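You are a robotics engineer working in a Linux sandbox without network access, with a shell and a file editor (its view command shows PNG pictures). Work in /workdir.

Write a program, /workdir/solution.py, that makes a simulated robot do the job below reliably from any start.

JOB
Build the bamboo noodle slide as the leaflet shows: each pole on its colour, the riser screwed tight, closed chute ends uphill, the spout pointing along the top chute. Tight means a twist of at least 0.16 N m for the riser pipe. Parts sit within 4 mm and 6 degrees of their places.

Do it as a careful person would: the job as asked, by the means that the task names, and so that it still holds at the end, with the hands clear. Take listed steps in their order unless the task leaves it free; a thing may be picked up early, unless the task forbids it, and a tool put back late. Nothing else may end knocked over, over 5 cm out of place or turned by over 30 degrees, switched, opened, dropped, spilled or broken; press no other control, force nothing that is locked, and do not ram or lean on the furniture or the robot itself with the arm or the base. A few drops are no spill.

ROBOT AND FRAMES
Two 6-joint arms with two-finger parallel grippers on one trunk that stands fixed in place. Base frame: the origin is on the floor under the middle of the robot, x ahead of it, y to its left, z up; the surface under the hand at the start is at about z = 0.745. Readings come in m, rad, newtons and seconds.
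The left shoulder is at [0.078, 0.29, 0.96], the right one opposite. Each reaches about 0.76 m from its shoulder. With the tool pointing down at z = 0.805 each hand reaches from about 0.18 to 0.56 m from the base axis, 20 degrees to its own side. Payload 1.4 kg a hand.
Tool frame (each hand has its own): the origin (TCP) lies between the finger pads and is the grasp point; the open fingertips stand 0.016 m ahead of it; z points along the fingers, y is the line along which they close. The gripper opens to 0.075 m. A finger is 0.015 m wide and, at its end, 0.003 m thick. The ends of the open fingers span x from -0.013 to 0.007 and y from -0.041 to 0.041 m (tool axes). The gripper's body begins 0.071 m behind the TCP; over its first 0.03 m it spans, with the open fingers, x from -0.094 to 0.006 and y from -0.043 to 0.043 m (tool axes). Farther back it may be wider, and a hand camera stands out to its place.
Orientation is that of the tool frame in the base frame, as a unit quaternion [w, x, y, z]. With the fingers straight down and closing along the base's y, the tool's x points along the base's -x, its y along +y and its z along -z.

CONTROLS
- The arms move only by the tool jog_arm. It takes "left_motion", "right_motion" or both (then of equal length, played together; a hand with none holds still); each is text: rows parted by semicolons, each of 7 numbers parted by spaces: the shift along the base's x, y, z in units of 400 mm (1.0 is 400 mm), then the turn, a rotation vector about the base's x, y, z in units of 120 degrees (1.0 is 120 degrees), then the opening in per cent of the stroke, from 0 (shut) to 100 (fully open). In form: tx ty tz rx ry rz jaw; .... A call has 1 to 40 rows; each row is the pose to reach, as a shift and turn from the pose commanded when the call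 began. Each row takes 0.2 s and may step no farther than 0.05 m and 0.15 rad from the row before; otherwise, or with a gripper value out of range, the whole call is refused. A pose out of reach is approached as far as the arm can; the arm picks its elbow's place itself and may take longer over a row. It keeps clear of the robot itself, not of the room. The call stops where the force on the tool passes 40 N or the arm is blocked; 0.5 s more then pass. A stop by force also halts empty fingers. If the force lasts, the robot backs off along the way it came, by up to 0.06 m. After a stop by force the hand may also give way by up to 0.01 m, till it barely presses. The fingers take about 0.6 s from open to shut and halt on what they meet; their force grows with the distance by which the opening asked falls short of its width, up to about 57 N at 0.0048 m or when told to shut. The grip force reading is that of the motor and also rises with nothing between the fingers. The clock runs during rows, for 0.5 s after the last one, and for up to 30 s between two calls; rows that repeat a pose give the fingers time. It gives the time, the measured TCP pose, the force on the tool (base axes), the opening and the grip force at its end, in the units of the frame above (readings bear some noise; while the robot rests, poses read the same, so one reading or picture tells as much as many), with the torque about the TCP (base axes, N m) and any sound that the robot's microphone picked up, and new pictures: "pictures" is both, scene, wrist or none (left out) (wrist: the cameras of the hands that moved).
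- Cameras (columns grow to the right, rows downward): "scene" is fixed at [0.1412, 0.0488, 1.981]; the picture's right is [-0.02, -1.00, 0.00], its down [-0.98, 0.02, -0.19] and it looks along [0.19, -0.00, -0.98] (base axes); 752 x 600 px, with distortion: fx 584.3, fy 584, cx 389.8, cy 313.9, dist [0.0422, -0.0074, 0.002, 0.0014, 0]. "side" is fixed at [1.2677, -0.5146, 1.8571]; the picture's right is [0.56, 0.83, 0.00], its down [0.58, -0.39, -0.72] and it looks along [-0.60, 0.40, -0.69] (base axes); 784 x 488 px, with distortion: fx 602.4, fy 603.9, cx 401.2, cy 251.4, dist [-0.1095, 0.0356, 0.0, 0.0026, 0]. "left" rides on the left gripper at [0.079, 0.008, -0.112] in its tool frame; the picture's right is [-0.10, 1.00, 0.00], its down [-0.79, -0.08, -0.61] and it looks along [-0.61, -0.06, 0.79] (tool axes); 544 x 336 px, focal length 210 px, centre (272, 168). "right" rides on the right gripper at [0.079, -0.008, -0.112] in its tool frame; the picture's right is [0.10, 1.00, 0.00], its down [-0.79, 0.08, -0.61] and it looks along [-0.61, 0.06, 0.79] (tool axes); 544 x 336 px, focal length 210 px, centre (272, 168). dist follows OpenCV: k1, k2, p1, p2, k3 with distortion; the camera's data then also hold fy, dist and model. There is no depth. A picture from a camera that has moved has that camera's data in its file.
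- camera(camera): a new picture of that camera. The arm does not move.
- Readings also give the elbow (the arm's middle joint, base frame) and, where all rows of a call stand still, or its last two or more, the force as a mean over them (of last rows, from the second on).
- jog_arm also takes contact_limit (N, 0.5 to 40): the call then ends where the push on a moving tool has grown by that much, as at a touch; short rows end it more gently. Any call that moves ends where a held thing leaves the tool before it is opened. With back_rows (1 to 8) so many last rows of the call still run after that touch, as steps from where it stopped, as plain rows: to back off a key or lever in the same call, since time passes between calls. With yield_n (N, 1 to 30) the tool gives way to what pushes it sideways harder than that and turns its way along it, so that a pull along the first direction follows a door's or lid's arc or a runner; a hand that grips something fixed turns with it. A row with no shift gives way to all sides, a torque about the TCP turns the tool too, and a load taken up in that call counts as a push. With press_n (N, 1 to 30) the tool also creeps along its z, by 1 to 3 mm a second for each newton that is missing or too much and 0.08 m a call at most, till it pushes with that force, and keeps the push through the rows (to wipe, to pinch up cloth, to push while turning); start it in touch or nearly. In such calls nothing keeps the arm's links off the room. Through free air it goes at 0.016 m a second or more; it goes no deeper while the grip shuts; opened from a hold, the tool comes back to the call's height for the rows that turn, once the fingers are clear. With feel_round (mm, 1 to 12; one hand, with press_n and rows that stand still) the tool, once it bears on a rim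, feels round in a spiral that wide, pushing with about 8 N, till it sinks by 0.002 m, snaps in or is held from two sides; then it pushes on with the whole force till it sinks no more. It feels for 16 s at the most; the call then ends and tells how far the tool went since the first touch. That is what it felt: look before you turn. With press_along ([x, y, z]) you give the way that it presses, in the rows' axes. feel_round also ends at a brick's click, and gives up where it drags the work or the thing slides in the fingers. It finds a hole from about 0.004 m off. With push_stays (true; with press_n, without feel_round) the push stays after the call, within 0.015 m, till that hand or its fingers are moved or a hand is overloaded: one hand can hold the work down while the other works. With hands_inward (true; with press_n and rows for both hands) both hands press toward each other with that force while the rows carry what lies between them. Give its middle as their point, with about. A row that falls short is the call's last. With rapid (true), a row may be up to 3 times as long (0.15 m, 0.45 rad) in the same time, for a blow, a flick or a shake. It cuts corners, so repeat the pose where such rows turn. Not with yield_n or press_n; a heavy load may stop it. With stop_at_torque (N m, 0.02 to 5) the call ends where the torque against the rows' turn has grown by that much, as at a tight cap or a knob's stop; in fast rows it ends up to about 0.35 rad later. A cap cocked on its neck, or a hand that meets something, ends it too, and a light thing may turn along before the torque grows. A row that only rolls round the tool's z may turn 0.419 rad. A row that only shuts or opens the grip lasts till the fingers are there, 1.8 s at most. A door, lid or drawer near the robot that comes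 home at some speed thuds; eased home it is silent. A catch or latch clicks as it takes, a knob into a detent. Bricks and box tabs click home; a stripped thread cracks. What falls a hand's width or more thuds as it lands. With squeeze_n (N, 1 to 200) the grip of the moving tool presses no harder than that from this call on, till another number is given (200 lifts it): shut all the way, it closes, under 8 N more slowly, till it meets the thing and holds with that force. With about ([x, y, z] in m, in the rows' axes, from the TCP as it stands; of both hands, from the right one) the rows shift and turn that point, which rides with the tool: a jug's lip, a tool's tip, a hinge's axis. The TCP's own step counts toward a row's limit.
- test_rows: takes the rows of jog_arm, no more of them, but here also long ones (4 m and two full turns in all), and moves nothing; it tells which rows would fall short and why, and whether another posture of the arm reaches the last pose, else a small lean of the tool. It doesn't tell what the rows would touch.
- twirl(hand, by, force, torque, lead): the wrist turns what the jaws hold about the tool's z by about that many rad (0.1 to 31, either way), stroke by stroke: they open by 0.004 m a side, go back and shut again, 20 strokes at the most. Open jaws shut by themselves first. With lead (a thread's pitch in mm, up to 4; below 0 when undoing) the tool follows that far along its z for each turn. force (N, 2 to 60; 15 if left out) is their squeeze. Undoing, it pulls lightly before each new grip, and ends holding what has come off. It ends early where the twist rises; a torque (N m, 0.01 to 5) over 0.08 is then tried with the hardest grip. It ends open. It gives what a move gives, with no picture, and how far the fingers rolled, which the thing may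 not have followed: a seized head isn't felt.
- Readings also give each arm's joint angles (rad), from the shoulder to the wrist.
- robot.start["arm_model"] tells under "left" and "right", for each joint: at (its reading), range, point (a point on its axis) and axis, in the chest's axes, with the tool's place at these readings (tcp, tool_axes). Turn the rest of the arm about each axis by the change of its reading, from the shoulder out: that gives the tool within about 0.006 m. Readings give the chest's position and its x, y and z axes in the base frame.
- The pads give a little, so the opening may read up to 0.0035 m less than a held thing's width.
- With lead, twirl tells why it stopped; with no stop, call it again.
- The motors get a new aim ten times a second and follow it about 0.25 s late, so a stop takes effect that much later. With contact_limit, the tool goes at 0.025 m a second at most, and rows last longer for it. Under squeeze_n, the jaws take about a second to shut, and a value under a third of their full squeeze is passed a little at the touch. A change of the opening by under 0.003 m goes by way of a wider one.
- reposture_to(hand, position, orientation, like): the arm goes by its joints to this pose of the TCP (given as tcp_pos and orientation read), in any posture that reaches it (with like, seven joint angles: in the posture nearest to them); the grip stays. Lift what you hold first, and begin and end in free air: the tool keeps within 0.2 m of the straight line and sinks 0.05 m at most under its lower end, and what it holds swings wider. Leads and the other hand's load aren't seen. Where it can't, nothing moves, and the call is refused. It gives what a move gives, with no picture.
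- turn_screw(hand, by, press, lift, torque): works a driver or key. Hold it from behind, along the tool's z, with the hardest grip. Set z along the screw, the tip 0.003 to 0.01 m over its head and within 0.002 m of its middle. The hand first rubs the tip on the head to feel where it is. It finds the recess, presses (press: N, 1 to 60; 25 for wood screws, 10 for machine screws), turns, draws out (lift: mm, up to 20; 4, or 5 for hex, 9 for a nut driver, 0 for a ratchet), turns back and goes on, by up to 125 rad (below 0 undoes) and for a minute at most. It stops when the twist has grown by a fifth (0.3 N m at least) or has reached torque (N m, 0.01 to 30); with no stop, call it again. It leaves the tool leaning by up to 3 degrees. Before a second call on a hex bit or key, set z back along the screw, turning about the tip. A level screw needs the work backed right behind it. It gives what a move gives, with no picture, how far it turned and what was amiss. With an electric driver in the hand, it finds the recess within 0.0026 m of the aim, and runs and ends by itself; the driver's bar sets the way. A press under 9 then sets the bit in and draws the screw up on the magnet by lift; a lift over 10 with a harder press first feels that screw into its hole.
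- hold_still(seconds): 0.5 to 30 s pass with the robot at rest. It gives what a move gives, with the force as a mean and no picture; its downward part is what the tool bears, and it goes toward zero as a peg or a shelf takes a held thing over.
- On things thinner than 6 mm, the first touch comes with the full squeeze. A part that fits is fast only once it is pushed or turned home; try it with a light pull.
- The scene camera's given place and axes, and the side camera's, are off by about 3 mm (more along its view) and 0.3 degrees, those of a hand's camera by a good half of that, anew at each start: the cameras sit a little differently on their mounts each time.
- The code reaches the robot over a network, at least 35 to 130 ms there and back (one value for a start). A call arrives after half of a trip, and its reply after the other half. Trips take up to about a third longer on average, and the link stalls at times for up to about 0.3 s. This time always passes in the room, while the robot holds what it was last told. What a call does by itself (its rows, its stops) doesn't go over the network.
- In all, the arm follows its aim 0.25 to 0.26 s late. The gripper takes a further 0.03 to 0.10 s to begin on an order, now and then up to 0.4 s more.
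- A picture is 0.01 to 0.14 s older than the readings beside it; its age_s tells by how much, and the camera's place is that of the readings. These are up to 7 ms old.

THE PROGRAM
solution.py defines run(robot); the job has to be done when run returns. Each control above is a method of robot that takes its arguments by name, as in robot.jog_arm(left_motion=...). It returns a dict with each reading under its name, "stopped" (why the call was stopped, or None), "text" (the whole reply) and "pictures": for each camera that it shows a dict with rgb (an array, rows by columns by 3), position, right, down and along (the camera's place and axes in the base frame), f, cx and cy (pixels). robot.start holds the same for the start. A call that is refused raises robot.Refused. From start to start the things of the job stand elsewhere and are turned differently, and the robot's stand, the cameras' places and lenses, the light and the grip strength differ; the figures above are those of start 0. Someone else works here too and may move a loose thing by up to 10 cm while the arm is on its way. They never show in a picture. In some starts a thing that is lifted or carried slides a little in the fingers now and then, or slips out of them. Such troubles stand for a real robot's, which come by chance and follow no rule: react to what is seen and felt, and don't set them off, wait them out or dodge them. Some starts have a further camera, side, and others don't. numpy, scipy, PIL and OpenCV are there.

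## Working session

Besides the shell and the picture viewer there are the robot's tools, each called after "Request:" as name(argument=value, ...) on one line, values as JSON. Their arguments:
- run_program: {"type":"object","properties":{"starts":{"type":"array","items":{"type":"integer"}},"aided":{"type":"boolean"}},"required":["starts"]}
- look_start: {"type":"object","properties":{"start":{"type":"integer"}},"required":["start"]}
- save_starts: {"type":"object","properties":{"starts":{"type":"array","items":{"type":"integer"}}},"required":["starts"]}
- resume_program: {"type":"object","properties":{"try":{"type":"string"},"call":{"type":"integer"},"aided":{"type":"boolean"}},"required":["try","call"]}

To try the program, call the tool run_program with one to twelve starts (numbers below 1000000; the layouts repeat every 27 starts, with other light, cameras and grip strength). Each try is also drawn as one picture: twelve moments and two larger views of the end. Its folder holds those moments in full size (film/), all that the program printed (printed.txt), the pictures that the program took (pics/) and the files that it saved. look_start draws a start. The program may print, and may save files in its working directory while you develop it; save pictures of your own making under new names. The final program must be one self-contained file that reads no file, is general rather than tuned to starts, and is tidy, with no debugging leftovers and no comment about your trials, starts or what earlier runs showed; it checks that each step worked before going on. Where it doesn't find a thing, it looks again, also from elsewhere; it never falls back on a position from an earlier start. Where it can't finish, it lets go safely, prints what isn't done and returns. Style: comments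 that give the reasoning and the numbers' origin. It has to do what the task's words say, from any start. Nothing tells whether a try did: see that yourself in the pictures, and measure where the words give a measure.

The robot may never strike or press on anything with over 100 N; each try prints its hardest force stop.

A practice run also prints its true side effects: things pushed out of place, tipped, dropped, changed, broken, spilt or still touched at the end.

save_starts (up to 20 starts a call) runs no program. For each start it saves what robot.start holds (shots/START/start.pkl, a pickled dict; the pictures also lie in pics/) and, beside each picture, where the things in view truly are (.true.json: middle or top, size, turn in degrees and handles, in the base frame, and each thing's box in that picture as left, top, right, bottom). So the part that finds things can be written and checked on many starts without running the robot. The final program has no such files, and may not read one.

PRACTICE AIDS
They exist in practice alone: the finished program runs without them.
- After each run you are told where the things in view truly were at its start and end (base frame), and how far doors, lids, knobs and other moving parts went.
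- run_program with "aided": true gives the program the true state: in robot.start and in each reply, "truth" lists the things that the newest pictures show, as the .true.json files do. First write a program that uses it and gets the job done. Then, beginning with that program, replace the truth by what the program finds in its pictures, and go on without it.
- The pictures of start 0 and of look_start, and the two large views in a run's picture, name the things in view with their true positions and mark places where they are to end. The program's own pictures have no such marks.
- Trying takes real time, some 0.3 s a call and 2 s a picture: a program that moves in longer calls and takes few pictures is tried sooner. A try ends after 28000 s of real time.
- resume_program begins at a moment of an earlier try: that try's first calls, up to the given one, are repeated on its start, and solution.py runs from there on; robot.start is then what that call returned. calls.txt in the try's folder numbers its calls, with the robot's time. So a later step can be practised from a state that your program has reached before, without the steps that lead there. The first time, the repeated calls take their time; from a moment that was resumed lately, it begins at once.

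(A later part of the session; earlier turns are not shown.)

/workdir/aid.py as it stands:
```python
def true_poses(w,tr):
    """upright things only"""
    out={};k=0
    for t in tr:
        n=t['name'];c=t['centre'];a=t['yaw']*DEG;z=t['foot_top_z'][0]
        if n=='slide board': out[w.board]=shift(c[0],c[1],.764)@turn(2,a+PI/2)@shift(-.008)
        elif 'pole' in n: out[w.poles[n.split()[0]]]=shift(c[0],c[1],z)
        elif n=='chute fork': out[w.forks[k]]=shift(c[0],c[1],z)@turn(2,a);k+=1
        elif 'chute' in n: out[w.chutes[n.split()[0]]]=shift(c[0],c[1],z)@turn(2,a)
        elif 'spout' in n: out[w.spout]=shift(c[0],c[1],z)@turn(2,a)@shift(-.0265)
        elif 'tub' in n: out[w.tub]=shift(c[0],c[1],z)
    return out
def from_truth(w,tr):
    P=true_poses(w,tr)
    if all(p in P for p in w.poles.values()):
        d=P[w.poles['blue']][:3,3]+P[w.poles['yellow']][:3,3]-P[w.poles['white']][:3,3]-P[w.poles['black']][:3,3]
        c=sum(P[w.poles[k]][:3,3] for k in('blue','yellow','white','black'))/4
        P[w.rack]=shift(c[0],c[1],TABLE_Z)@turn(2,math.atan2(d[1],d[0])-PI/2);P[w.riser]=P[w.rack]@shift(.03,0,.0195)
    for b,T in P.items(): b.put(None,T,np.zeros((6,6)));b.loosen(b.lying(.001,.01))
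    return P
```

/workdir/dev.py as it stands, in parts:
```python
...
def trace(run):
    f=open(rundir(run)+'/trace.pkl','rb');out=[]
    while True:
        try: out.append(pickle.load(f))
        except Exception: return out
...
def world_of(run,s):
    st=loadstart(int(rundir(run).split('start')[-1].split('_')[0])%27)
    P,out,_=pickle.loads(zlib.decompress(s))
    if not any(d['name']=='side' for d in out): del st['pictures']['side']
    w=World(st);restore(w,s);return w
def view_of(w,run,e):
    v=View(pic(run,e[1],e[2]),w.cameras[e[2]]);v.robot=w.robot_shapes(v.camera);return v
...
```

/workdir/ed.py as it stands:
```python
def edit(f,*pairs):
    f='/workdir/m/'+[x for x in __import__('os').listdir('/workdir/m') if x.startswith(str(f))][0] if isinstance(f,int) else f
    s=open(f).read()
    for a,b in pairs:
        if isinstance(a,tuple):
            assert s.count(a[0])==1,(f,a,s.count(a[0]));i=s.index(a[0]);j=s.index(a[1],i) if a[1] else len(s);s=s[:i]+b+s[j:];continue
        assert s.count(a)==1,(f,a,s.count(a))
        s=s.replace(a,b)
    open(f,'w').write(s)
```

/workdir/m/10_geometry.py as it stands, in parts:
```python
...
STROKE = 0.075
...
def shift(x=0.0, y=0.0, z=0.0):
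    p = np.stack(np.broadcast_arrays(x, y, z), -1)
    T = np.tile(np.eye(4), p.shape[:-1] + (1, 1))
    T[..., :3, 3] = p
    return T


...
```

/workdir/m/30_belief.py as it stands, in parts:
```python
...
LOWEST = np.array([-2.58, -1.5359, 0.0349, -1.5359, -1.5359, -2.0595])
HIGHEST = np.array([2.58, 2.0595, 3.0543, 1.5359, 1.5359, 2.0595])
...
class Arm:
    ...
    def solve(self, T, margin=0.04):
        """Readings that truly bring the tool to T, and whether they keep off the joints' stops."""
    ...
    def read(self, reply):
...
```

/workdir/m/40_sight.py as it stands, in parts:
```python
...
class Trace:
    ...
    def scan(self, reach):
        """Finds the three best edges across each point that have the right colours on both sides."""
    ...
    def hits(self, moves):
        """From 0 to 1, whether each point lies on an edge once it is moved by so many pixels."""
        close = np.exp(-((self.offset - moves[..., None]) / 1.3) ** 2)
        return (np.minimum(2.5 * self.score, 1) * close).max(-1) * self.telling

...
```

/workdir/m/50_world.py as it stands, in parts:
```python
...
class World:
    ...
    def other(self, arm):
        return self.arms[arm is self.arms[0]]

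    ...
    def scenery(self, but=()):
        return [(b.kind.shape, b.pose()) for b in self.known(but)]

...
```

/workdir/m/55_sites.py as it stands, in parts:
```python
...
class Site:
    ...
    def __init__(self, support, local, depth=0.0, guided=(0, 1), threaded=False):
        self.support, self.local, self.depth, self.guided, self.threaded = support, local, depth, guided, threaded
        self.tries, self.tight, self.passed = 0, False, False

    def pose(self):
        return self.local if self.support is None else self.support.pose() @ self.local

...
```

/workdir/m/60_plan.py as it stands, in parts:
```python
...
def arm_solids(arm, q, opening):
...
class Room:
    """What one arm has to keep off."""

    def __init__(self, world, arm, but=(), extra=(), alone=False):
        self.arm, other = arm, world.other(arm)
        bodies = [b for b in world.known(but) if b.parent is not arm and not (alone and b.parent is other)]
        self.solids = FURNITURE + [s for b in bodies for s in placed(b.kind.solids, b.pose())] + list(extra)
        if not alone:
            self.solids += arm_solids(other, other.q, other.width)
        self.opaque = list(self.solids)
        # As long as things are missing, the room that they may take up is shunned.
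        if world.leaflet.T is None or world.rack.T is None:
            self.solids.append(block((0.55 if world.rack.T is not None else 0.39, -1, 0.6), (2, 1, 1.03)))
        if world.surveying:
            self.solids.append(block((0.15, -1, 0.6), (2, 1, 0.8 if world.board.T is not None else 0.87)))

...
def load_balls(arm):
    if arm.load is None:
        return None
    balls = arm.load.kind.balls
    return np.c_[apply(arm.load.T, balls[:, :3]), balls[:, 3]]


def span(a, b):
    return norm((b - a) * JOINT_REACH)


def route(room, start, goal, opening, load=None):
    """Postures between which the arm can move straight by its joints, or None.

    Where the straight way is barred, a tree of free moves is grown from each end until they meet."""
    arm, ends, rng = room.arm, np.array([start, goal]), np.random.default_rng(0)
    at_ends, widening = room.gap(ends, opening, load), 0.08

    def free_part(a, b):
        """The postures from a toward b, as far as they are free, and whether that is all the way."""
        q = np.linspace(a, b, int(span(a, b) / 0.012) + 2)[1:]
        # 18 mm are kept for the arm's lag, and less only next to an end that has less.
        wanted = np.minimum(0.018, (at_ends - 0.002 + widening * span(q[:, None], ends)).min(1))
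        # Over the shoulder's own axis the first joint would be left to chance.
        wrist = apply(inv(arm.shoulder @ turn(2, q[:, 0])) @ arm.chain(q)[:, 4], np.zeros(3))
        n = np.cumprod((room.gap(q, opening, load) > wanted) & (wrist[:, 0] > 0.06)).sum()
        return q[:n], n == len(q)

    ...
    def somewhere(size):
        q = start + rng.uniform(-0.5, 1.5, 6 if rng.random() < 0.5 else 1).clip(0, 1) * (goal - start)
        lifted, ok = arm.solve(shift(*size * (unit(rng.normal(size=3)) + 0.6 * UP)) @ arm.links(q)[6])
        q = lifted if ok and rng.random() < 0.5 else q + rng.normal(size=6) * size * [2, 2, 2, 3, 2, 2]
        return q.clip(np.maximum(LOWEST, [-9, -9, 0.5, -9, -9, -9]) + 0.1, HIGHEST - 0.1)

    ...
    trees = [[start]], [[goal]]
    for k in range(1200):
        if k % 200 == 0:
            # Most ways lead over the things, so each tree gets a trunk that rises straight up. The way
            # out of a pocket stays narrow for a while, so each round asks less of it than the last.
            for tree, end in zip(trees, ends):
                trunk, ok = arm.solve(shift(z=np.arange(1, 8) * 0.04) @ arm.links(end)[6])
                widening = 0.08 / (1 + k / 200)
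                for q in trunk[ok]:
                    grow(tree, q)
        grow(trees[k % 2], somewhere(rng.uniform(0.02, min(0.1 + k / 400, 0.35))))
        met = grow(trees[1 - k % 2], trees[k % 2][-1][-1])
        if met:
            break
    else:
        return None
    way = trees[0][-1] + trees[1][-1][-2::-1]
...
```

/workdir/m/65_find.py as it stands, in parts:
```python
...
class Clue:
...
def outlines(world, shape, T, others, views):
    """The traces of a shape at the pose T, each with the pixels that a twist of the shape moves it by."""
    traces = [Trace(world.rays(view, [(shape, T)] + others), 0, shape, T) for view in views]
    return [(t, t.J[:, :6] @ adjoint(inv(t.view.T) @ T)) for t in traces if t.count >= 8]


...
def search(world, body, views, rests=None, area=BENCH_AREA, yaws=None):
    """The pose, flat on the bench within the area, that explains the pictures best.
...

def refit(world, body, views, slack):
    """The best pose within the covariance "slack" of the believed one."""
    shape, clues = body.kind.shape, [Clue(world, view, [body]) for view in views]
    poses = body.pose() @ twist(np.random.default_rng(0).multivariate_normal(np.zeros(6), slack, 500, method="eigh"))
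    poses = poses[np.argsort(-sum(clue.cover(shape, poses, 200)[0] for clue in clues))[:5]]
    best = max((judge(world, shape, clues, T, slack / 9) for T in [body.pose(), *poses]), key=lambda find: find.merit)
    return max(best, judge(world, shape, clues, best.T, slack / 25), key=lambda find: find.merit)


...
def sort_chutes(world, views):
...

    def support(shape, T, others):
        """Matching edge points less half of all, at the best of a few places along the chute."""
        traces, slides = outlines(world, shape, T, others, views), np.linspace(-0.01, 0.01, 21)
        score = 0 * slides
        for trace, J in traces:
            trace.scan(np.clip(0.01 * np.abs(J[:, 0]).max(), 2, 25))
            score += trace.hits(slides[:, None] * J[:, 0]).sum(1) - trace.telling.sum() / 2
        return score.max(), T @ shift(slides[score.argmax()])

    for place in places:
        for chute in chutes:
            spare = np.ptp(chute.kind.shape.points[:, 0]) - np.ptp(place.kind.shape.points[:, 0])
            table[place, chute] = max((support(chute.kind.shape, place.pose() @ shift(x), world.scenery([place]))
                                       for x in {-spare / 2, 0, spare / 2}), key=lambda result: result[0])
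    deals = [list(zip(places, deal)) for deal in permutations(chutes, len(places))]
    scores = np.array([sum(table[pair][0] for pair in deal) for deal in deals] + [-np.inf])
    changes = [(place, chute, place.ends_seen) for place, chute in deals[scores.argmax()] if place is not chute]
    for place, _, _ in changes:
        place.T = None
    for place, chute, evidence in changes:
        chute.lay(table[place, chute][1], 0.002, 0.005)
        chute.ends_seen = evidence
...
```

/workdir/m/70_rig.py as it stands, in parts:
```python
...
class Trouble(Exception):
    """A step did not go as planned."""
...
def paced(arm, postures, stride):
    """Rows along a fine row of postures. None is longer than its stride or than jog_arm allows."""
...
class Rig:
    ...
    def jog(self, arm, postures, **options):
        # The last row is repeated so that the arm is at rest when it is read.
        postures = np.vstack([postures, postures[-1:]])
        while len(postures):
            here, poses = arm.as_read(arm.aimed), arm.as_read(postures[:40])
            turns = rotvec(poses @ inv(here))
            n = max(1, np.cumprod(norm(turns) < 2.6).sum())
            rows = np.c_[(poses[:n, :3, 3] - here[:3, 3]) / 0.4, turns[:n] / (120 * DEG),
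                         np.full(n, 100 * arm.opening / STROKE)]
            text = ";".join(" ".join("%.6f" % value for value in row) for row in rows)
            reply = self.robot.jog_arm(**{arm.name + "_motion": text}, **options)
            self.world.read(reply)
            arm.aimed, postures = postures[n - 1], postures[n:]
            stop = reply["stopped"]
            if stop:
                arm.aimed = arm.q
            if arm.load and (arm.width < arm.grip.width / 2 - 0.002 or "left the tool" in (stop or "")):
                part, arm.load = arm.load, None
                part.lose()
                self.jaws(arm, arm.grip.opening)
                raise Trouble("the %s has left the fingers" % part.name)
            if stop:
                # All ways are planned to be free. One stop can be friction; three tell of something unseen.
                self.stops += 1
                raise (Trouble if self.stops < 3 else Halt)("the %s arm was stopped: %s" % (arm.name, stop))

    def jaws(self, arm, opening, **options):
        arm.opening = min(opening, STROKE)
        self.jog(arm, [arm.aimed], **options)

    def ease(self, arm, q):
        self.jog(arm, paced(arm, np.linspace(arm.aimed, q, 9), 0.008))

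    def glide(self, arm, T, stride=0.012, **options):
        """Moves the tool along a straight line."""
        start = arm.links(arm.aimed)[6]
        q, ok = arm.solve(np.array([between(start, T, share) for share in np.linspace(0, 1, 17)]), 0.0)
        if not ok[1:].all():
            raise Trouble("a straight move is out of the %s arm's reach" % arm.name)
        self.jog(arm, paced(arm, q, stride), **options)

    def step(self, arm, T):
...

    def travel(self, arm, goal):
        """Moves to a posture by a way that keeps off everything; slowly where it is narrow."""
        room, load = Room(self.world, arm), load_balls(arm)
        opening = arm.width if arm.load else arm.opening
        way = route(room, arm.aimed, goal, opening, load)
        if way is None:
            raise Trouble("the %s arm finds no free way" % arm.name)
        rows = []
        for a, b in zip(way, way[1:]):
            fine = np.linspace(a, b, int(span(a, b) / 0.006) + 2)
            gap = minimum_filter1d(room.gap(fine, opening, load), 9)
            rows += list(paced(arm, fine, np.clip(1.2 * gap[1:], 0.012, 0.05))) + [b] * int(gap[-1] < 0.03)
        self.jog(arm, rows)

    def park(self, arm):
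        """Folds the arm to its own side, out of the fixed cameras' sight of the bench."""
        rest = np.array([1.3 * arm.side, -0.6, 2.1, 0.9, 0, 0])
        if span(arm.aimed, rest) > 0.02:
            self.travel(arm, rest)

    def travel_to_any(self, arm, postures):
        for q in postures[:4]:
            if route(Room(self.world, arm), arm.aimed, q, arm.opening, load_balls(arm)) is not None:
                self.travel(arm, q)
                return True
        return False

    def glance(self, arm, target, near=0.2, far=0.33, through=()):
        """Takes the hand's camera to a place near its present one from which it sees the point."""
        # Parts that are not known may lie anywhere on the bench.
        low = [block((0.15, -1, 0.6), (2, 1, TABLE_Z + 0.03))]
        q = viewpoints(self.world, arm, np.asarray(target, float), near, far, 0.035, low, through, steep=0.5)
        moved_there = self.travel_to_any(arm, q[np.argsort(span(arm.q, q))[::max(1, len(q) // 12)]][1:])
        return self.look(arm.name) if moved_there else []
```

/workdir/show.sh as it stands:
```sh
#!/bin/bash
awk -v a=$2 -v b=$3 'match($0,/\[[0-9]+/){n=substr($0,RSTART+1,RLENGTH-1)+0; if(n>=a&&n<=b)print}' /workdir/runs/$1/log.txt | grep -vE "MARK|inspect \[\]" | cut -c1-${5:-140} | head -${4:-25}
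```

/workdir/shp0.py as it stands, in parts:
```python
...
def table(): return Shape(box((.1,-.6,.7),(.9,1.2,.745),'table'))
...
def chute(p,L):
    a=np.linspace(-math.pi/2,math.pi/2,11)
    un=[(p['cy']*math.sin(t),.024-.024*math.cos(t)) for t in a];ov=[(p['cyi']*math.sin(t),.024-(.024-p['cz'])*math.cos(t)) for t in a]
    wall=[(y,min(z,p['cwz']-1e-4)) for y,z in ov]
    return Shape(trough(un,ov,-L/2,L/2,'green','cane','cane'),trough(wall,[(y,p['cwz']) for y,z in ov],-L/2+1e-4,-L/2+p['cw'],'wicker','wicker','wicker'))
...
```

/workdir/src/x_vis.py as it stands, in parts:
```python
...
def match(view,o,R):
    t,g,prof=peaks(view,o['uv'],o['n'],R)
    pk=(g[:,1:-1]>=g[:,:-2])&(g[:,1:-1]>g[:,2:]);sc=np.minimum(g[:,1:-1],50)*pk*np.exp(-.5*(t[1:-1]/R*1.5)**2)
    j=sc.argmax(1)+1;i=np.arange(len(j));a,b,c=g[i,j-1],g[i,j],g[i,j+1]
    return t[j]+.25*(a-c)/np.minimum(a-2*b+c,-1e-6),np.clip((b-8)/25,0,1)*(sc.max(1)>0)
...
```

```bash
cd /workdir; cat > e1.py <<'E'
exec(open('dev.py').read())
import os
rows=[]
for d in sorted(glob.glob('runs/02[23]_*')):
    run=os.path.basename(d);tr=trace(run);looks=[(e[1],e[2],e[5]) for e in tr if e[0]=='look']
    for l in open(d+'/log.txt'):
        m=re.match(r'\[(\d+) \d+s\] pregrasp (.*?) \[',l)
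        if not m: continue
        n=int(m[1]);i=[k for k,e in enumerate(looks) if e[0]==n]
        nx=[e for e in looks if e[0]==n+2]
        if not nx: continue
        first=looks[i[-1]][2];keys=[k for k in first if k.rstrip('0123456789')==m[2]]
        c=float(re.search(r'\[\s*([\d.]+)\s+([\d.]+)',l[m.end()-1:])[2])
        if not keys: continue
        key=min(keys,key=lambda k:abs(looks[i[0]][2].get(k,(0,0))[1]-c))
        h1,c1=first[key];h2,c2=nx[0][2].get(key,(0,0))
        rows.append((h2/max(c2,1),c2,h1/max(c1,1),c1,run,n,m[2]))
    trace.cache_clear()
rows.sort()
print(len(rows))
for r in rows[:14]: print('%.2f %d | %.2f %d %s %d %s'%r)
E
python3 e1.py; ./show.sh 023_start53 900 1400 60 170 | grep -nE "long|TROUBLE|shut" | head -30
```

```text
313
0.00 0 | 0.11 71 023_start50 1085 fork
0.01 30 | 0.08 53 023_start49 569 fork
0.01 8 | 0.11 55 023_start50 1485 fork
0.01 36 | 0.04 77 023_start34 425 fork
0.02 162 | 0.93 184 023_start53 732 long chute
0.02 34 | 0.03 80 023_start50 538 fork
0.02 6 | 0.07 51 023_start50 1523 fork
0.02 26 | 0.01 69 023_start50 1463 fork
0.03 62 | 0.01 132 023_start58 34 spout
0.05 35 | 0.03 79 023_start50 1005 fork
0.05 37 | 0.14 77 023_start50 1206 fork
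0.06 38 | 0.14 54 023_start50 1126 fork
0.06 32 | 0.12 38 023_start50 1163 fork
0.14 36 | 0.12 79 023_start50 1381 fork
1:[903 1609s] load long chute [ 0.0017 -0.0004  0.0007  0.0481  0.042  -0.0233] [ 87.0141 231.    ] 0.0056
2:[903 1609s] refit long chute 87.0141 231.0 (0.1372, 0.2361, 0.4760) [-0.028  -0.0011  0.0012 -0.0318  0.0619  0.022 ]
4:[908 1624s] load long chute [ 0.0017 -0.0004  0.0007  0.0481  0.0419 -0.0233] [ 41.2697 217.    ] 0.0054
5:[908 1624s] refit long chute 41.2696 217.0 (0.0128, 0.0641, 0.2054) [ 0.0222 -0.0004 -0.0004  0.0131 -0.2903 -0.1831]
6:[908 1624s] TROUBLE it cannot be seen how the long chute lies in the hand
8:[914 1628s] load long chute [ 0.0014 -0.0005  0.0006  0.0539  0.0353 -0.0243] [ 54.3957 222.    ] 0.0055
9:[914 1628s] refit long chute 54.3957 222.0 (0.1917, 0.2908, 0.5310) [-0.0387 -0.0012  0.0042 -0.0051  0.2358  0.0976]
11:[918 1640s] load long chute [ 0.0014 -0.0004  0.0006  0.0528  0.0351 -0.0238] [ 37.4496 262.    ] 0.0054
12:[918 1640s] refit long chute 37.4495 262.0 (0.0102, 0.0023, 0.4415) [-0.0102  0.0014 -0.0023 -0.0002  0.2356  0.094 ]
13:[918 1640s] TROUBLE it cannot be seen how the long chute lies in the hand
15:[923 1653s] load long chute [ 0.0013 -0.0005  0.0005  0.0521  0.034  -0.0255] [11.1637 83.    ] 0.0054
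16:[923 1653s] refit long chute 11.1636 83.0 (0.1237, 0.3526, 0.5921) [-0.0086  0.0025 -0.004   0.0292  0.2369  0.0864]
17:[929 1665s] refit long chute 56.7787 124.0 (0.0619, 0.2822, 0.4286) [ 0.0154  0.      0.0002  0.0027 -0.0037 -0.0016]
18:[929 1665s] RESULT long chute station [-3.2516  1.8211 -0.0808] [-0.0377 -0.0014  0.8241] [ 56.7788 124.    ] True
19:[933 1674s] inspect ['long chute 99/209']
21:[933 1674s] PLAN long chute left direct 1.27 [-0.019  -0.0241  0.0229] [ 0.2588  0.3304 -0.9077] 0.0065
22:[935 1679s] pregrasp long chute [ 71.4406 132.    ] [ 0.      0.0002 -0.     -0.      0.0008 -0.0015]
23:[935 1679s] refit long chute 71.4405 132.0 (0.1245, 0.3812, 0.5138) [ 0.0096 -0.      0.0002  0.0018 -0.0069 -0.0035]
25:[940 1686s] shut 0.0054 0.0065 [-1.25 -0.81  1.07]
26:[942 1688s] load long chute [ 0.0032 -0.0003  0.0012  0.0317  0.0153 -0.0234] [58.5048 83.    ] 0.0054
28:[946 1696s] load long chute [ 0.0034 -0.0004  0.0007  0.0397 -0.0114 -0.002 ] [105.4474 233.    ] 0.0054
29:[946 1696s] refit long chute 105.4473 233.0 (0.1842, 0.2148, 0.5594) [-0.0236  0.0005 -0.0011  0.0129 -0.0088 -0.0119]
31:[950 1711s] load long chute [ 0.0272 -0.0004 -0.0043  0.0311 -0.0366  0.0084] [ 86.6292 253.    ] 0.0058
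32:[950 1711s] refit long chute 86.6291 253.0 (0.0643, 0.0569, 0.5145) [-0.024   0.0012  0.0027  0.0581  0.0178 -0.058 ]
33:[950 1711s] TROUBLE it cannot be seen how the long chute lies in the hand
35:[956 1715s] load long chute [ 0.0271  0.0001 -0.0053  0.0261 -0.0351  0.019 ] [ 98.0484 273.    ] 0.0049
36:[956 1715s] refit long chute 98.0483 273.0 (0.2348, 0.2928, 0.5813) [-0.0042  0.0033 -0.0041  0.0529 -0.0568 -0.0524]
38:[960 1722s] load long chute [ 0.0348  0.001  -0.0029 -0.0177 -0.0948  0.0612] [107.822 291.   ] 0.0066
39:[960 1722s] refit long chute 107.8220 291.0 (0.0582, 0.0440, 0.5058) [-0.0114  0.0016  0.0011  0.0252  0.0189 -0.0788]
40:[960 1722s] TROUBLE it cannot be seen how the long chute lies in the hand
```

```bash
cd /workdir; sed -i 's/^for r in rows\[:14\].*/for r in [r for r in rows if r[2]>.4][:12]: print("%.2f %d | %.2f %d %s %d %s"%r)\nfor r in sorted(rows,key=lambda r:r[2])[:45]:\n    if "start50" not in r[4]: print("   %.2f %d | %.2f %d %s %d %s"%r)/' e1.py; python3 e1.py; ./show.sh 023_start53 728 800 30 170
```

```text
313
0.02 162 | 0.93 184 023_start53 732 long chute
0.48 80 | 0.59 81 023_start58 814 spout
0.52 232 | 0.48 264 023_start53 765 long chute
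0.52 135 | 0.53 129 023_start53 892 long chute
0.55 132 | 0.56 126 023_start53 807 long chute
0.56 132 | 0.54 132 023_start53 935 long chute
0.57 124 | 0.56 121 023_start53 849 long chute
0.60 114 | 0.58 130 022_start39 56 spout
0.60 132 | 0.62 133 023_start53 977 long chute
0.61 79 | 0.72 79 023_start46 34 spout
0.61 120 | 0.59 114 023_start53 54 spout
0.62 126 | 0.67 118 022_start44 42 spout
   0.03 62 | 0.01 132 023_start58 34 spout
   0.01 36 | 0.04 77 023_start34 425 fork
   0.01 30 | 0.08 53 023_start49 569 fork
   0.52 232 | 0.48 264 023_start53 765 long chute
   0.52 135 | 0.53 129 023_start53 892 long chute
   0.56 132 | 0.54 132 023_start53 935 long chute
   0.57 124 | 0.56 121 023_start53 849 long chute
   0.55 132 | 0.56 126 023_start53 807 long chute
   0.60 114 | 0.58 130 022_start39 56 spout
   0.66 212 | 0.59 236 022_start39 854 long chute
   0.48 80 | 0.59 81 023_start58 814 spout
   0.61 120 | 0.59 114 023_start53 54 spout
   0.60 132 | 0.62 133 023_start53 977 long chute
   0.70 136 | 0.62 125 022_start44 868 spout
   0.73 126 | 0.64 117 023_start49 37 spout
   0.70 113 | 0.65 108 022_start44 62 spout
   0.68 141 | 0.66 136 023_start28 127 spout
   0.76 150 | 0.67 134 022_start35 57 spout
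   0.69 114 | 0.67 98 023_start34 36 spout
   0.68 126 | 0.67 120 023_start53 33 spout
   0.62 126 | 0.67 118 022_start44 42 spout
   0.75 103 | 0.68 91 023_start46 55 spout
   0.63 111 | 0.68 119 023_start34 56 spout
   0.69 173 | 0.69 165 023_start53 744 long chute
   0.66 126 | 0.69 118 022_start38 32 spout
   0.72 134 | 0.69 147 022_start31 54 spout
   0.72 464 | 0.69 386 023_start53 591 tub
   0.85 96 | 0.70 118 023_start46 906 spout
   0.80 120 | 0.70 118 023_start28 83 spout
   0.75 144 | 0.70 130 022_start42 33 spout
   0.72 99 | 0.70 103 023_start46 77 spout
   0.77 101 | 0.70 116 022_start44 889 spout
   0.61 79 | 0.72 79 023_start46 34 spout
[730 1296s] chutes inf [5.0632]
[730 1296s] PLAN long chute left [0.41   0.3904 0.745 ] 2.53 [ 0.0006 -0.      0.0243] [ 0.2588 -0.     -0.9659] 0.052
[732 1302s] pregrasp long chute [170.8018 184.    ] [ 0.0001  0.0004  0.0001  0.0003 -0.0004  0.0015]
[736 1307s] at [ 0.0001 -0.0003  0.0002 -0.0021  0.0002  0.002 ] [0.9 0.1 0.5]
[737 1308s] shut 0.0065 0.052 [1.18 0.49 2.42]
[739 1312s] TROUBLE the long chute does not lie well in the fingers
[742 1317s] chutes inf [5.0632]
[742 1317s] PLAN long chute left [0.5707 0.303  0.745 ] 3.47 [ 0.0182 -0.      0.0233] [-0.2588  0.     -0.9659] 0.052
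[744 1322s] pregrasp long chute [113.2069 165.    ] [ 0.0002  0.0002  0.      0.0003  0.0014 -0.0014]
[749 1328s] at [ 0.0004 -0.0001  0.0011  0.003   0.003  -0.0012] [-0.9 -0.9  0.4]
[750 1329s] shut 0.0508 0.052 [-0.27 -0.04  0.55]
[752 1332s] load long chute [ 0.0004 -0.0001 -0.0012  0.0148  0.0039 -0.0074] [ 86.0882 128.    ] 0.0508
[752 1332s] then [0.3878 0.3469 0.745 ] 2.98
[754 1336s] load long chute [ 0.0004 -0.0001 -0.0012  0.0201  0.005  -0.0092] [ 84.7977 130.    ] 0.0508
[760 1345s] RESULT long chute station [ 0.8903  0.3916 -0.1103] [-0.0054 -0.0809  0.1583] [120.7225 169.    ] True
[763 1349s] chutes inf [5.0632]
[763 1349s] PLAN long chute left direct 1.80 [-0.0151 -0.0244  0.0239] [ 0.2588  0.3304 -0.9077] 0.0065
[765 1355s] pregrasp long chute [126.8854 264.    ] [ 0.0004 -0.0002  0.0001  0.0016 -0.0004  0.0005]
[765 1355s] refit long chute 126.8853 264.0 (0.1134, 0.3491, 0.4649) [-0.0536 -0.0004  0.0002 -0.0064 -0.0004 -0.0004]
[769 1360s] at [-0.0003  0.0005  0.0007 -0.0021  0.0039 -0.0002] [0.1 0.3 0.9]
[770 1361s] shut 0.0056 0.0065 [-0.54 -0.04  1.63]
[772 1363s] load long chute [-0.0012  0.0001  0.0031 -0.0254 -0.0168 -0.0245] [103.7489 142.    ] 0.0056
[772 1363s] then direct 0.58
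[776 1371s] load long chute [-0.0009  0.0003  0.0013 -0.0419 -0.1008 -0.0197] [157.6628 342.    ] 0.0055
[776 1371s] refit long chute 157.6628 342.0 (0.1276, 0.1766, 0.4666) [-0.0223 -0.0016  0.0013 -0.0217  0.0004 -0.0055]
[777 1376s] watch 14 [0.0008] 0.0016
[780 1383s] load long chute [-0.0009  0.0003  0.0012 -0.0426 -0.1011 -0.0201] [ 76.3863 326.    ] 0.005
[780 1383s] refit long chute 76.3863 326.0 (0.0641, 0.0482, 0.4955) [-0.0196  0.0029 -0.0018  0.0679  0.2291  0.0772]
[780 1383s] TROUBLE it cannot be seen how the long chute lies in the hand
[782 1383s] then direct 0.57
```

```bash
cd /workdir; grep -nE "PLAN spout|RESULT spout" runs/023_start47/log.txt | tail -4 | cut -c1-150; awk '/PLAN spout/{n=NR} {a[NR]=$0} END{for(i=n;i<=NR;i++)print a[i]}' runs/023_start47/log.txt | grep -E "first|down|hover|TROUBLE|RESULT|watch" | cut -c1-130 | head -30; ls runs/023_start47
```

```text
5:[33 72s] PLAN spout right direct 1.02 [ 0.0037 -0.0021  0.0223] [-0.433  0.25  -0.866] 0.032
13:[53 123s] RESULT spout station [-4.9175  1.9165  0.2044] [0.0106 0.0759 1.6658] [113.5896 142.    ] True
334:[767 1335s] PLAN spout left direct 1.44 [ 0.035  -0.0085  0.029 ] [-0.0862  0.7071 -0.7018] 0.012
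388:[865 1442s] RESULT spout site [-0.0896  0.7202 -0.7119] [-0.2189 -0.363  -1.0612] [ 77.4363 102.    ] True
[781 1362s] watch 14 [0.0011] 0.0013
[791 1375s] hover [-0.042  -0.1442] [0.6512 0.5162 0.4976]
[792 1377s]  first [ 0.4002  1.1386 12.5982] [-1.2  0.7  4. ]
[802 1385s] hover [-0.0554 -0.3546] [0.6504 0.5144 0.5287]
[803 1387s]  first [ 0.0211  1.6545 13.9793] [-0.5  0.1  2.3]
[811 1393s] hover [0.013  0.0949] [0.5826 0.4721 0.4477]
[812 1395s]  first [-0.6689  1.343  13.0443] [-2.1  0.3  4.6]
[821 1402s] hover [ 0.0133 -0.1802] [0.6077 0.4904 0.4961]
[822 1404s]  first [-0.1675  0.7308 12.0716] [-0.5  1.1  3.8]
[830 1410s] hover [-0.1016  0.4702] [0.5755 0.4543 0.4146]
[831 1412s]  first [-0.2081  0.9228 12.4489] [-3.7  0.1  4.8]
[832 1414s] TROUBLE the spout does not go in
[839 1418s] watch 14 [0.001] 0.0013
[847 1425s] hover [ 0.0851 -0.2665] [0.5727 0.4658 0.3983]
[848 1427s]  first [-0.1581  0.7414 12.3437] [-1.9  0.   3.9]
[856 1433s] hover [-0.0359  0.109 ] [0.6061 0.4763 0.4455]
[857 1435s]  first [ 0.2384 -0.767   3.9097] [1.5 0.7 1.8]
[860 1437s]  down [-0.1278  0.0572  0.2461] [-0.2  0.3  3.5]
[865 1442s] RESULT spout site [-0.0896  0.7202 -0.7119] [-0.2189 -0.363  -1.0612] [ 77.4363 102.    ] True
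calls.txt
film
film.png
log.txt
pics
printed.txt
solution.py
trace.pkl
```

```bash
cd /workdir; for f in runs/02[23]_*/log.txt; do awk -v f=$f '/PLAN/{p=$4" "$5;c=0} / first /{c++} /RESULT.* site/{if(c>1)print f,p,c,$1}' $f; done; ./show.sh 023_start58 800 900 40 150 | grep -B6 -A6 "straight move"
```

```text
runs/022_start35/log.txt yellow pole 2 [255
runs/022_start39/log.txt riser right 2 [115
runs/022_start39/log.txt blue pole 2 [340
runs/022_start39/log.txt white pole 2 [387
runs/022_start42/log.txt blue pole 2 [327
runs/022_start44/log.txt blue pole 2 [347
runs/022_start44/log.txt white pole 2 [395
runs/023_start28/log.txt white pole 2 [435
runs/023_start28/log.txt strainer left 2 [772
runs/023_start34/log.txt strainer left 8 [748
runs/023_start46/log.txt riser right 2 [157
runs/023_start46/log.txt fork right 2 [538
runs/023_start46/log.txt strainer left 2 [760
runs/023_start47/log.txt spout left 7 [865
runs/023_start49/log.txt riser right 2 [119
runs/023_start50/log.txt blue pole 2 [344
```

```bash
cd /workdir; ./show.sh 023_start58 1 2000 400 150 | grep -B5 -A5 "straight move"; ./show.sh 023_start34 680 750 60 120 | grep -E "first|down|hover|TROUBLE|RESULT" | head -24
```

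```text
[737 1294s] load short chute [ 0.0005  0.0001 -0.0008  0.0088 -0.0093 -0.0192] [184.3293 338.    ] 0.0503
[737 1294s] refit short chute 184.3293 338.0 (0.3771, 0.3064, 0.7057) [-0.0005  0.0027  0.0014  0.0668 -0.0031 -0.003 ]
[741 1300s]  step [-0.7864  0.3565  4.6842]
[742 1301s]  step [-0.8036  0.5685  1.5472]
[742 1301s] hover [0.1374 0.2939] [0.4788 0.4408 0.4288]
[744 1303s] TROUBLE a straight move is out of the left arm's reach
[749 1319s] inspect ['blue pole 3/10']
[749 1319s] chutes inf [4.0]
[749 1319s] PLAN long chute left [0.4954 0.3303 0.745 ] 2.72 [-0.013 -0.     0.024] [-0.  0. -1.] 0.052
[751 1325s] pregrasp long chute [195.2659 211.    ] [ 0.0002  0.0004  0.      0.0003 -0.0006 -0.0028]
[755 1329s] at [ 0.0003 -0.0001 -0.001  -0.0033  0.0024  0.0009] [0.3 0.2 1. ]
[682 1197s] hover [-0.281  -0.1917] [0.4821 0.4114 0.3554]
[683 1199s]  first [ 1.6873 -2.4143  4.6999] [-1.7  0.   6.7]
[686 1200s]  down [ 2.0558 -4.6786  4.8873] [-1.7  2.5 10.7]
[696 1208s] hover [0.0783 0.1667] [0.5497 0.4586 0.3884]
[697 1211s]  first [ 3.7142 -2.0209  5.2495] [-1.1  0.4  5.7]
[698 1213s] TROUBLE the strainer does not go in
[713 1227s] hover [-0.0473  0.0283] [0.4191 0.4559 0.4031]
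[714 1229s]  first [ 0.7801 -0.4887  3.1719] [-3.6  3.2 10.6]
[717 1230s]  down [ 0.664  -0.8702  3.0434] [-4.6  5.1 15.8]
[727 1239s] hover [ 0.1872 -0.1198] [0.4751 0.5234 0.4365]
[728 1241s]  first [ 1.0958 -0.2927  3.4656] [-3.   3.1 10.1]
[731 1243s]  down [ 0.8836 -1.137   3.4591] [-4.5  3.5 15. ]
[739 1249s] hover [-0.0807 -0.2046] [0.4131 0.4721 0.4072]
[740 1252s]  first [-0.1794 -0.4301  3.1567] [-3.9  2.9 12.5]
[743 1253s]  down [-0.2475 -0.5581  2.8568] [-6.2  4.9 16. ]
[748 1259s] RESULT strainer site [-0.2359 -0.833  -0.0914] [ 0.8097 -0.8634  0.0061] [208.7433 271.    ] True
```

```bash
cd /workdir; for f in runs/02[23]_*/log.txt; do awk '/ first /{a=$0} /RESULT (tub|strainer) site/{sub(/.*first/,"",a); s=$0; sub(/.*site/,"",s); print $4, substr(a,1,50), "=>", substr(s,1,28)}' $f; done | sort | cut -c1-110
```

```text
strainer  [ 0.0396 -0.4089  6.3738] [-0.7 -0.2  0.2] =>  [ 1.4047 -0.685  -1.109 ] [
strainer  [ 0.1169 -0.6527  5.6027] [ 0.  -0.2  1.6] =>  [-0.2436 -1.1158 -0.7894] [
strainer  [ 0.2142 -0.0732 -1.3322] [-0.5 -0.8  3.4] =>  [-0.6821 -0.199  -1.6841] [
strainer  [ 0.283  -0.6559  2.4758] [-2.3  3.1  9.8] =>  [-0.3844 -1.3318 -0.8558] [
strainer  [ 0.5434 -1.903   6.8494] [-0.1 -0.9  0.9] =>  [ 0.6852 -2.5558 -1.0403] [
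strainer  [ 0.7538 -0.2061  7.134 ] [0.8 0.  1.9] =>  [ 2.5316 -0.6625 -1.197 ] [
strainer  [ 0.8256 -2.03    2.4798] [-3.   2.6  7.8] =>  [ 0.6955 -0.7162 -0.9875] [
strainer  [ 1.3837 -0.706  -0.6254] [-0.2  0.3  0.5] =>  [ 3.9376 -0.919  -1.5099] [
strainer  [-0.032   0.4105  0.4659] [-1.8  0.5  5.6] =>  [ 0.1865 -0.9376 -1.3388] [
strainer  [-0.1794 -0.4301  3.1567] [-3.9  2.9 12.5] =>  [-0.2359 -0.833  -0.0914] [
strainer  [-0.4481 -0.6316  6.1437] [-0.3 -0.1  0.9] =>  [ 0.3717 -0.387  -0.6552] [
strainer  [-0.8346  0.0412 -0.739 ] [-0.4  0.9  3.1] =>  [-0.9385 -0.1831 -1.0984] [
strainer  [-1.098  -0.5636  6.0977] [-0.7 -0.3  0.5] =>  [-2.3032 -2.2126 -0.724 ] [
strainer  [-1.18   -1.0676  7.0417] [0.1 0.8 0.5] =>  [-0.6382 -1.0905 -0.8929] [
strainer  [0.3201 0.8794 7.8047] [ 0.3 -0.5  0.8] =>  [ 0.2675  0.3512 -0.7875] [
strainer  [0.6394 0.071  6.3997] [0.9 0.3 1.2] =>  [ 0.4304 -0.4378 -1.2876] [
strainer  [0.8533 0.3975 6.4175] [-0.8  0.2  1.5] =>  [ 0.1671 -0.5533 -0.529 ] [
tub  [ 0.1301 -0.0151  0.9327] [-1.6  0.   6.8] =>  [ 0.4267 -0.9384  0.998 ] [
tub  [ 0.6376 -0.5999  1.224 ] [-2.3  1.   6.8] =>  [ 0.6093 -1.2263  1.1902] [
tub  [-0.1507 -0.4983  0.9257] [-2.2  1.6  9.4] =>  [ 0.4864 -0.2157  0.9999] [
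tub  [0.0195 1.1966 1.8859] [ 0.4  0.3 -0.5] =>  [-0.129   1.3629  1.1638] [
tub  [0.0853 1.7951 0.9892] [0.8 1.3 1.7] =>  [0.0841 2.2442 0.9091] [ 0.
tub  [0.1132 1.6574 2.4047] [ 3.   5.  -0.8] =>  [0.943  0.8172 1.0144] [ 0.
tub  [0.4164 0.2405 1.4849] [-0.4 -1.1  1.1] =>  [0.63   0.561  1.1297] [ 0.
tub  [0.4831 0.5454 1.325 ] [1.3 0.6 2. ] =>  [0.0428 1.2118 0.868 ] [ 0.
tub  [0.675  1.3482 1.7435] [ 0.1 -2.1  1.6] =>  [0.1161 1.402  1.4108] [ 0.
tub  [0.7586 1.8929 3.5814] [-0.2  0.6  0.8] =>  [-0.2086  1.6678  0.8935] [
tub  [0.8403 0.9976 2.3065] [ 0.1  0.5 -0.3] =>  [ 1.2771 -0.4262  1.2431] [
tub  [0.9746 0.7164 1.1894] [0.4 1.1 1.1] =>  [1.4271 0.3571 1.0707] [ 0.
```

```bash
cd /workdir; cat > e2.py <<'E'
exec(open('ed.py').read())
edit(60,
('''    def __init__(self, world, arm, but=(), extra=(), alone=False):''','''    def __init__(self, world, arm, but=(), extra=(), alone=False, berth=0.0):'''),
('''        if not alone:
            self.solids += arm_solids(other, other.q, other.width)
        self.opaque = list(self.solids)
''','''        theirs = [] if alone else arm_solids(other, other.q, other.width)
        self.opaque = self.solids + theirs
        self.solids += [s._replace(pad=s.pad + berth) for s in theirs]
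'''),
('''    at_ends, widening = room.gap(ends, opening, load), 0.08
''','''    at_ends, widening = room.gap(ends, opening, load), 0.08
    # The command leads the soft joints, so a way keeps off their stops and off a straight elbow.
    lo, hi = np.maximum(LOWEST + 0.17, [-9, -9, 0.8, -9, -9, -9]), HIGHEST - 0.17
'''),
('''        return q.clip(np.maximum(LOWEST, [-9, -9, 0.5, -9, -9, -9]) + 0.1, HIGHEST - 0.1)''','''        return q.clip(lo, hi)'''),
('''                for q in trunk[ok]:''','''                for q in trunk[ok].clip(np.minimum(lo, end), np.maximum(hi, end)):'''))
edit(70,
('''        # The last row is repeated so that the arm is at rest when it is read.
''','''        """Plays the postures as rows. Tells whether all were played: the robot ends a call at a row that
        it finds out of reach."""
        # The last row is repeated so that the arm is at rest when it is read.
'''),
('''            stop = reply["stopped"]
            if stop:
''','''            stop, short = reply["stopped"], "out of reach" in reply["text"]
            if stop or short:
'''),
('''(arm.name, stop))

    def jaws(self, arm, opening, **options):
        arm.opening = min(opening, STROKE)
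        self.jog(arm, [arm.aimed], **options)
''','''(arm.name, stop))
            if short:
                return False
        return True

    def jaws(self, arm, opening, **options):
        arm.opening = min(opening, STROKE)
        if not self.jog(arm, [arm.aimed], **options):
            self.jog(arm, [arm.aimed], **options)
'''),
('''        if not ok[1:].all():
            raise Trouble("a straight move is out of the %s arm's reach" % arm.name)
        self.jog(arm, paced(arm, q, stride), **options)
''','''        if not (ok[1:].all() and (self.jog(arm, paced(arm, q, stride), **options) or span(arm.q, q[-1]) < 0.02)):
            raise Trouble("a straight move is out of the %s arm's reach" % arm.name)

    def retreat(self, arm, way):
        """Shifts the tool by this vector, or by as much of it as is in reach."""
        poses = shift(*np.outer(way, np.linspace(0, 1, 11))) @ arm.pose()
        self.glide(arm, poses[np.cumprod(arm.solve(poses[1:], 0.01)[1]).sum()])
'''),
(('    def travel(self, arm, goal):','    def park('),'''    def gets_to(self, arm, goal):
        """Moves to a posture by a way that keeps off everything, slowly where it is narrow; if it can."""
        load, opening = load_balls(arm), arm.width if arm.load else arm.opening
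        # The robot keeps its own distance from the other arm. Where it ends a call, the next way is wider.
        for berth in (0.012, 0.03, 0.05):
            room, rows = Room(self.world, arm, berth=berth), []
            way = route(room, arm.aimed, goal, opening, load)
            if way is None:
                break
            for a, b in zip(way, way[1:]):
                fine = np.linspace(a, b, int(span(a, b) / 0.006) + 2)
                gap = minimum_filter1d(room.gap(fine, opening, load), 9)
                rows += list(paced(arm, fine, np.clip(1.2 * gap[1:], 0.012, 0.05))) + [b] * int(gap[-1] < 0.03)
            # The soft joints come to rest up to 4 cm of span short of their command.
            allowed = 0.06 if self.jog(arm, rows) else 0.02
            if span(arm.q, goal) < allowed:
                return True
            arm.aimed = arm.q
        return False

    def travel(self, arm, goal):
        if not self.gets_to(arm, goal):
            raise Trouble("the %s arm finds no free way" % arm.name)

'''),
(('''        for q in postures[:4]:''','''    def glance('''),'''        return any(self.gets_to(arm, q) for q in postures[:4])

'''))
edit(65,
('''def refit(world, body, views, slack):''','''def support(world, shape, T, others, views, toll):
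    """A chute's matching edge points, less a toll for each point that ought to match, at the best
    place within 1 cm along it; and that place."""
    slides = np.linspace(-0.01, 0.01, 21)
    score = 0 * slides
    for trace, J in outlines(world, shape, T, others, views):
        trace.scan(np.clip(0.01 * np.abs(J[:, 0]).max(), 2, 25))
        score += trace.hits(slides[:, None] * J[:, 0]).sum(1) - toll * trace.telling.sum()
    return score.max(), T @ shift(slides[score.argmax()])


def refit(world, body, views, slack):'''),
(('''    def support(shape, T, others):''','''    for place in places:
        for chute'''),''),
('''            table[place, chute] = max((support(chute.kind.shape, place.pose() @ shift(x), world.scenery([place]))
''','''            table[place, chute] = max((support(world, chute.kind.shape, place.pose() @ shift(x), world.scenery([place]), views, 0.5)
'''))
E
python3 e2.py
cat > e3.py <<'E'
exec(open('dev.py').read())
import os
out=[]
for run in sys.argv[1:]:
    tr=trace(run);k=0
    for e in tr:
        if e[0]!='look': continue
        for key,(h,c) in e[5].items():
            if 'chute' in key and c>60 and h<0.72*c:
                k+=1
                if k%(6 if '53' in run else 2): continue
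                w=world_of(run,e[4]);ch=w.chutes[key.split()[0]]
                if ch.T is None or ch.site is not None: continue
                v=view_of(w,run,e);xs=np.arange(-5,6)*.02;o=w.scenery([ch])
                R=[]
                for x in xs:
                    tr_=outlines(w,ch.kind.shape,ch.pose()@shift(x),o,[v]);s=support(w,ch.kind.shape,ch.pose()@shift(x),o,[v],0)[0]
                    R.append((s,sum(t.telling.sum() for t,_ in tr_)))
                R=np.array(R);out.append((run,e[1],e[2],key,h,c,ch.parent in w.arms,R))
    trace.cache_clear()
pickle.dump(out,open('v/slid_%s.pkl'%sys.argv[1],'wb'));print(len(out))
E
export OMP_NUM_THREADS=1; time (python3 e3.py 023_start53 023_start46 023_start47 023_start58 023_start34 & python3 e3.py 022_start39 022_start31 022_start35 022_start38 022_start42 022_start44 023_start28; wait)
```

```text
246
284
real	2m14.686s
user	3m55.667s
sys	0m3.146s
```

```bash
cd /workdir; cat > e4.py <<'E'
import pickle,glob,numpy as np
D=[d for f in glob.glob('v/slid_*.pkl') for d in pickle.load(open(f,'rb'))]
for toll in (0.15,0.25,0.35):
    good,bad=[],[]
    for run,n,cam,key,h,c,held,R in D:
        s=R[:,0]-toll*R[:,1];g=s.max()-s[5]
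        (bad if '53' in run and n>733 and 'long' in key else good).append((round(g,1),round(g/c,2),int(s.argmax()-5),run[4:],n,cam,key[:4],round(h),int(c),held))
    print('toll',toll,len(good),len(bad))
    for x in sorted(good)[::-1][:6]: print('  ok ',x)
    if toll==0.25:
        for x in sorted(bad,key=lambda x:x[4])[:22]: print('  bad',x)
    print(np.percentile([x[0] for x in bad],[10,25,50,75,90]))
E
python3 e4.py
```

```text
toll 0.15 510 20
  ok  (np.float64(73.5), np.float64(0.69), 5, 'start39', 882, 'right', 'long', 67, 106, True)
  ok  (np.float64(47.6), np.float64(0.4), 4, 'start35', 777, 'left', 'shor', 75, 118, True)
  ok  (np.float64(44.0), np.float64(0.52), -4, 'start46', 888, 'left', 'long', 58, 85, True)
  ok  (np.float64(42.9), np.float64(0.38), 4, 'start34', 795, 'left', 'shor', 77, 113, True)
  ok  (np.float64(38.0), np.float64(0.29), 5, 'start31', 727, 'left', 'medi', 92, 131, False)
  ok  (np.float64(37.9), np.float64(0.5), -3, 'start42', 822, 'left', 'long', 48, 75, True)
[ 3.54   4.175  9.75  28.95  59.5  ]
toll 0.25 510 20
  ok  (np.float64(65.1), np.float64(0.61), 5, 'start39', 882, 'right', 'long', 67, 106, True)
  ok  (np.float64(36.2), np.float64(0.31), 4, 'start35', 777, 'left', 'shor', 75, 118, True)
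  ok  (np.float64(35.6), np.float64(0.42), -4, 'start46', 888, 'left', 'long', 58, 85, True)
  ok  (np.float64(33.4), np.float64(0.3), 4, 'start34', 795, 'left', 'shor', 77, 113, True)
  ok  (np.float64(30.4), np.float64(0.4), -3, 'start42', 822, 'left', 'long', 48, 75, True)
  ok  (np.float64(27.9), np.float64(0.23), 4, 'start44', 845, 'right', 'long', 86, 120, True)
  bad (np.float64(16.1), np.float64(0.1), -5, 'start53', 734, 'left', 'long', 2, 162, False)
  bad (np.float64(18.8), np.float64(0.14), 2, 'start53', 754, 'left', 'long', 85, 130, True)
  bad (np.float64(2.1), np.float64(0.01), 5, 'start53', 774, 'left', 'long', 79, 143, True)
  bad (np.float64(11.0), np.float64(0.08), -5, 'start53', 784, 'left', 'long', 34, 143, True)
  bad (np.float64(2.4), np.float64(0.02), 4, 'start53', 795, 'left', 'long', 101, 160, True)
  bad (np.float64(49.4), np.float64(0.39), -5, 'start53', 807, 'left', 'long', 70, 126, False)
  bad (np.float64(23.6), np.float64(0.26), -5, 'start53', 818, 'side', 'long', 33, 91, True)
  bad (np.float64(20.5), np.float64(0.23), -5, 'start53', 826, 'left', 'long', 45, 90, True)
  bad (np.float64(2.9), np.float64(0.03), -5, 'start53', 834, 'side', 'long', 27, 90, True)
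  bad (np.float64(60.7), np.float64(0.49), -5, 'start53', 851, 'left', 'long', 71, 124, False)
  bad (np.float64(1.5), np.float64(0.02), 1, 'start53', 874, 'left', 'long', 23, 80, True)
  bad (np.float64(8.5), np.float64(0.09), -5, 'start53', 903, 'side', 'long', 29, 92, True)
  bad (np.float64(4.4), np.float64(0.05), 2, 'start53', 923, 'left', 'long', 11, 83, True)
  bad (np.float64(53.5), np.float64(0.41), -5, 'start53', 937, 'left', 'long', 74, 132, False)
  bad (np.float64(15.8), np.float64(0.14), -4, 'start53', 946, 'left', 'long', 75, 116, True)
  bad (np.float64(6.3), np.float64(0.09), 2, 'start53', 951, 'scene', 'long', 18, 70, True)
  bad (np.float64(5.9), np.float64(0.04), 3, 'start53', 959, 'left', 'long', 22, 135, True)
  bad (np.float64(6.4), np.float64(0.06), 3, 'start53', 965, 'left', 'long', 17, 111, True)
  bad (np.float64(32.4), np.float64(0.37), -5, 'start53', 986, 'left', 'long', 58, 88, True)
  bad (np.float64(67.7), np.float64(0.47), -5, 'start53', 1002, 'left', 'long', 67, 143, False)
[ 2.37   5.525 13.4   25.8   54.22 ]
toll 0.35 510 20
  ok  (np.float64(56.7), np.float64(0.53), 5, 'start39', 882, 'right', 'long', 67, 106, True)
  ok  (np.float64(27.2), np.float64(0.32), -4, 'start46', 888, 'left', 'long', 58, 85, True)
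  ok  (np.float64(26.1), np.float64(0.13), -5, 'start44', 802, 'left', 'long', 4, 201, False)
  ok  (np.float64(24.8), np.float64(0.21), 4, 'start35', 777, 'left', 'shor', 75, 118, True)
  ok  (np.float64(24.2), np.float64(0.15), -3, 'start46', 755, 'right', 'long', 106, 165, False)
  ok  (np.float64(23.9), np.float64(0.21), 4, 'start34', 795, 'left', 'shor', 77, 113, True)
[ 2.65  7.5  12.7  24.15 48.94]
```

```bash
cd /workdir; cat > e3.py <<'E'
exec(open('dev.py').read())
import os
out=[]
for run in sys.argv[1:]:
    tr=trace(run);looks=[e for e in tr if e[0]=='look' and e[2] in('scene','side')];k=0
    for m in tr:
        if m[0]!='mark' or m[2]!='cycle': continue
        k+=1
        if k%3 and '53' not in run: continue
        w=world_of(run,m[3]);es=[[e for e in looks if e[1]<=m[1] and e[2]==c][-1] for c in w.cameras if c in('scene','side')]
        vs=[view_of(w,run,e) for e in es]
        for ch in w.chutes.values():
            if ch.T is None or ch.site is not None: continue
            h,c=np.sum([e[5].get(ch.name+str(ch.index.start),(0,0)) for e in es],0)
            o=w.scenery([ch]);R=[]
            for x in np.arange(-5,6)*.02:
                tr_=outlines(w,ch.kind.shape,ch.pose()@shift(x),o,vs);s=support(w,ch.kind.shape,ch.pose()@shift(x),o,vs,0)[0]
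                R.append((s,sum(t.telling.sum() for t,_ in tr_)))
            out.append((run,m[1],len(vs),ch.name,h,c,False,np.array(R)))
    trace.cache_clear()
pickle.dump(out,open('v/slid_%s.pkl'%sys.argv[1],'wb'));print(len(out))
E
export OMP_NUM_THREADS=1; time (python3 e3.py 023_start53 023_start46 023_start47 023_start58 023_start34 & python3 e3.py 022_start39 022_start31 022_start35 022_start38 022_start42 022_start44 023_start28; wait)
sed -i 's/round(g,1),round(g\/c,2)/float(round(g,1)),float(round(g\/max(c,1),2))/; s/for toll in (0.15,0.25,0.35)/for toll in (0.25,0.5)/' e4.py; echo 'print(np.percentile([d[4]/max(d[5],1) for d in D],[1,5,10,50]))' >> e4.py; python3 e4.py
```

```text
135
138
toll 0.25 266 7
  ok  (0.0, 0.0, 0, 'start58', 769, 2, 'long', 282, 316, False)
  ok  (0.0, 0.0, 0, 'start58', 698, 2, 'shor', 172, 191, False)
  ok  (0.0, 0.0, 0, 'start58', 698, 2, 'long', 301, 324, False)
  ok  (0.0, 0.0, 0, 'start58', 589, 2, 'shor', 164, 196, False)
  ok  (0.0, 0.0, 0, 'start58', 589, 2, 'medi', 236, 278, False)
  ok  (0.0, 0.0, 0, 'start58', 589, 2, 'long', 303, 324, False)
  bad (84.6, 0.38, -5, 'start53', 742, 2, 'long', 129, 225, False)
  bad (75.4, 0.35, -5, 'start53', 763, 2, 'long', 120, 216, False)
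  bad (47.4, 0.28, -5, 'start53', 805, 2, 'long', 86, 169, False)
  bad (51.0, 0.27, -5, 'start53', 847, 2, 'long', 82, 189, False)
  bad (58.5, 0.23, -5, 'start53', 890, 2, 'long', 113, 254, False)
  bad (49.9, 0.24, -5, 'start53', 933, 2, 'long', 100, 209, False)
  bad (62.3, 0.43, -5, 'start53', 975, 2, 'long', 76, 145, False)
[48.9  50.45 58.5  68.85 79.08]
toll 0.5 266 7
  ok  (0.0, 0.0, 0, 'start58', 769, 2, 'long', 282, 316, False)
  ok  (0.0, 0.0, 0, 'start58', 698, 2, 'shor', 172, 191, False)
  ok  (0.0, 0.0, 0, 'start58', 698, 2, 'long', 301, 324, False)
  ok  (0.0, 0.0, 0, 'start58', 589, 2, 'shor', 164, 196, False)
  ok  (0.0, 0.0, 0, 'start58', 589, 2, 'medi', 236, 278, False)
  ok  (0.0, 0.0, 0, 'start58', 589, 2, 'long', 303, 324, False)
[50.86 54.05 58.5  64.6  72.38]
[0.50080131 0.74696581 0.78067158 0.88635001]
real	1m5.718s
user	1m58.087s
sys	0m2.655s
```

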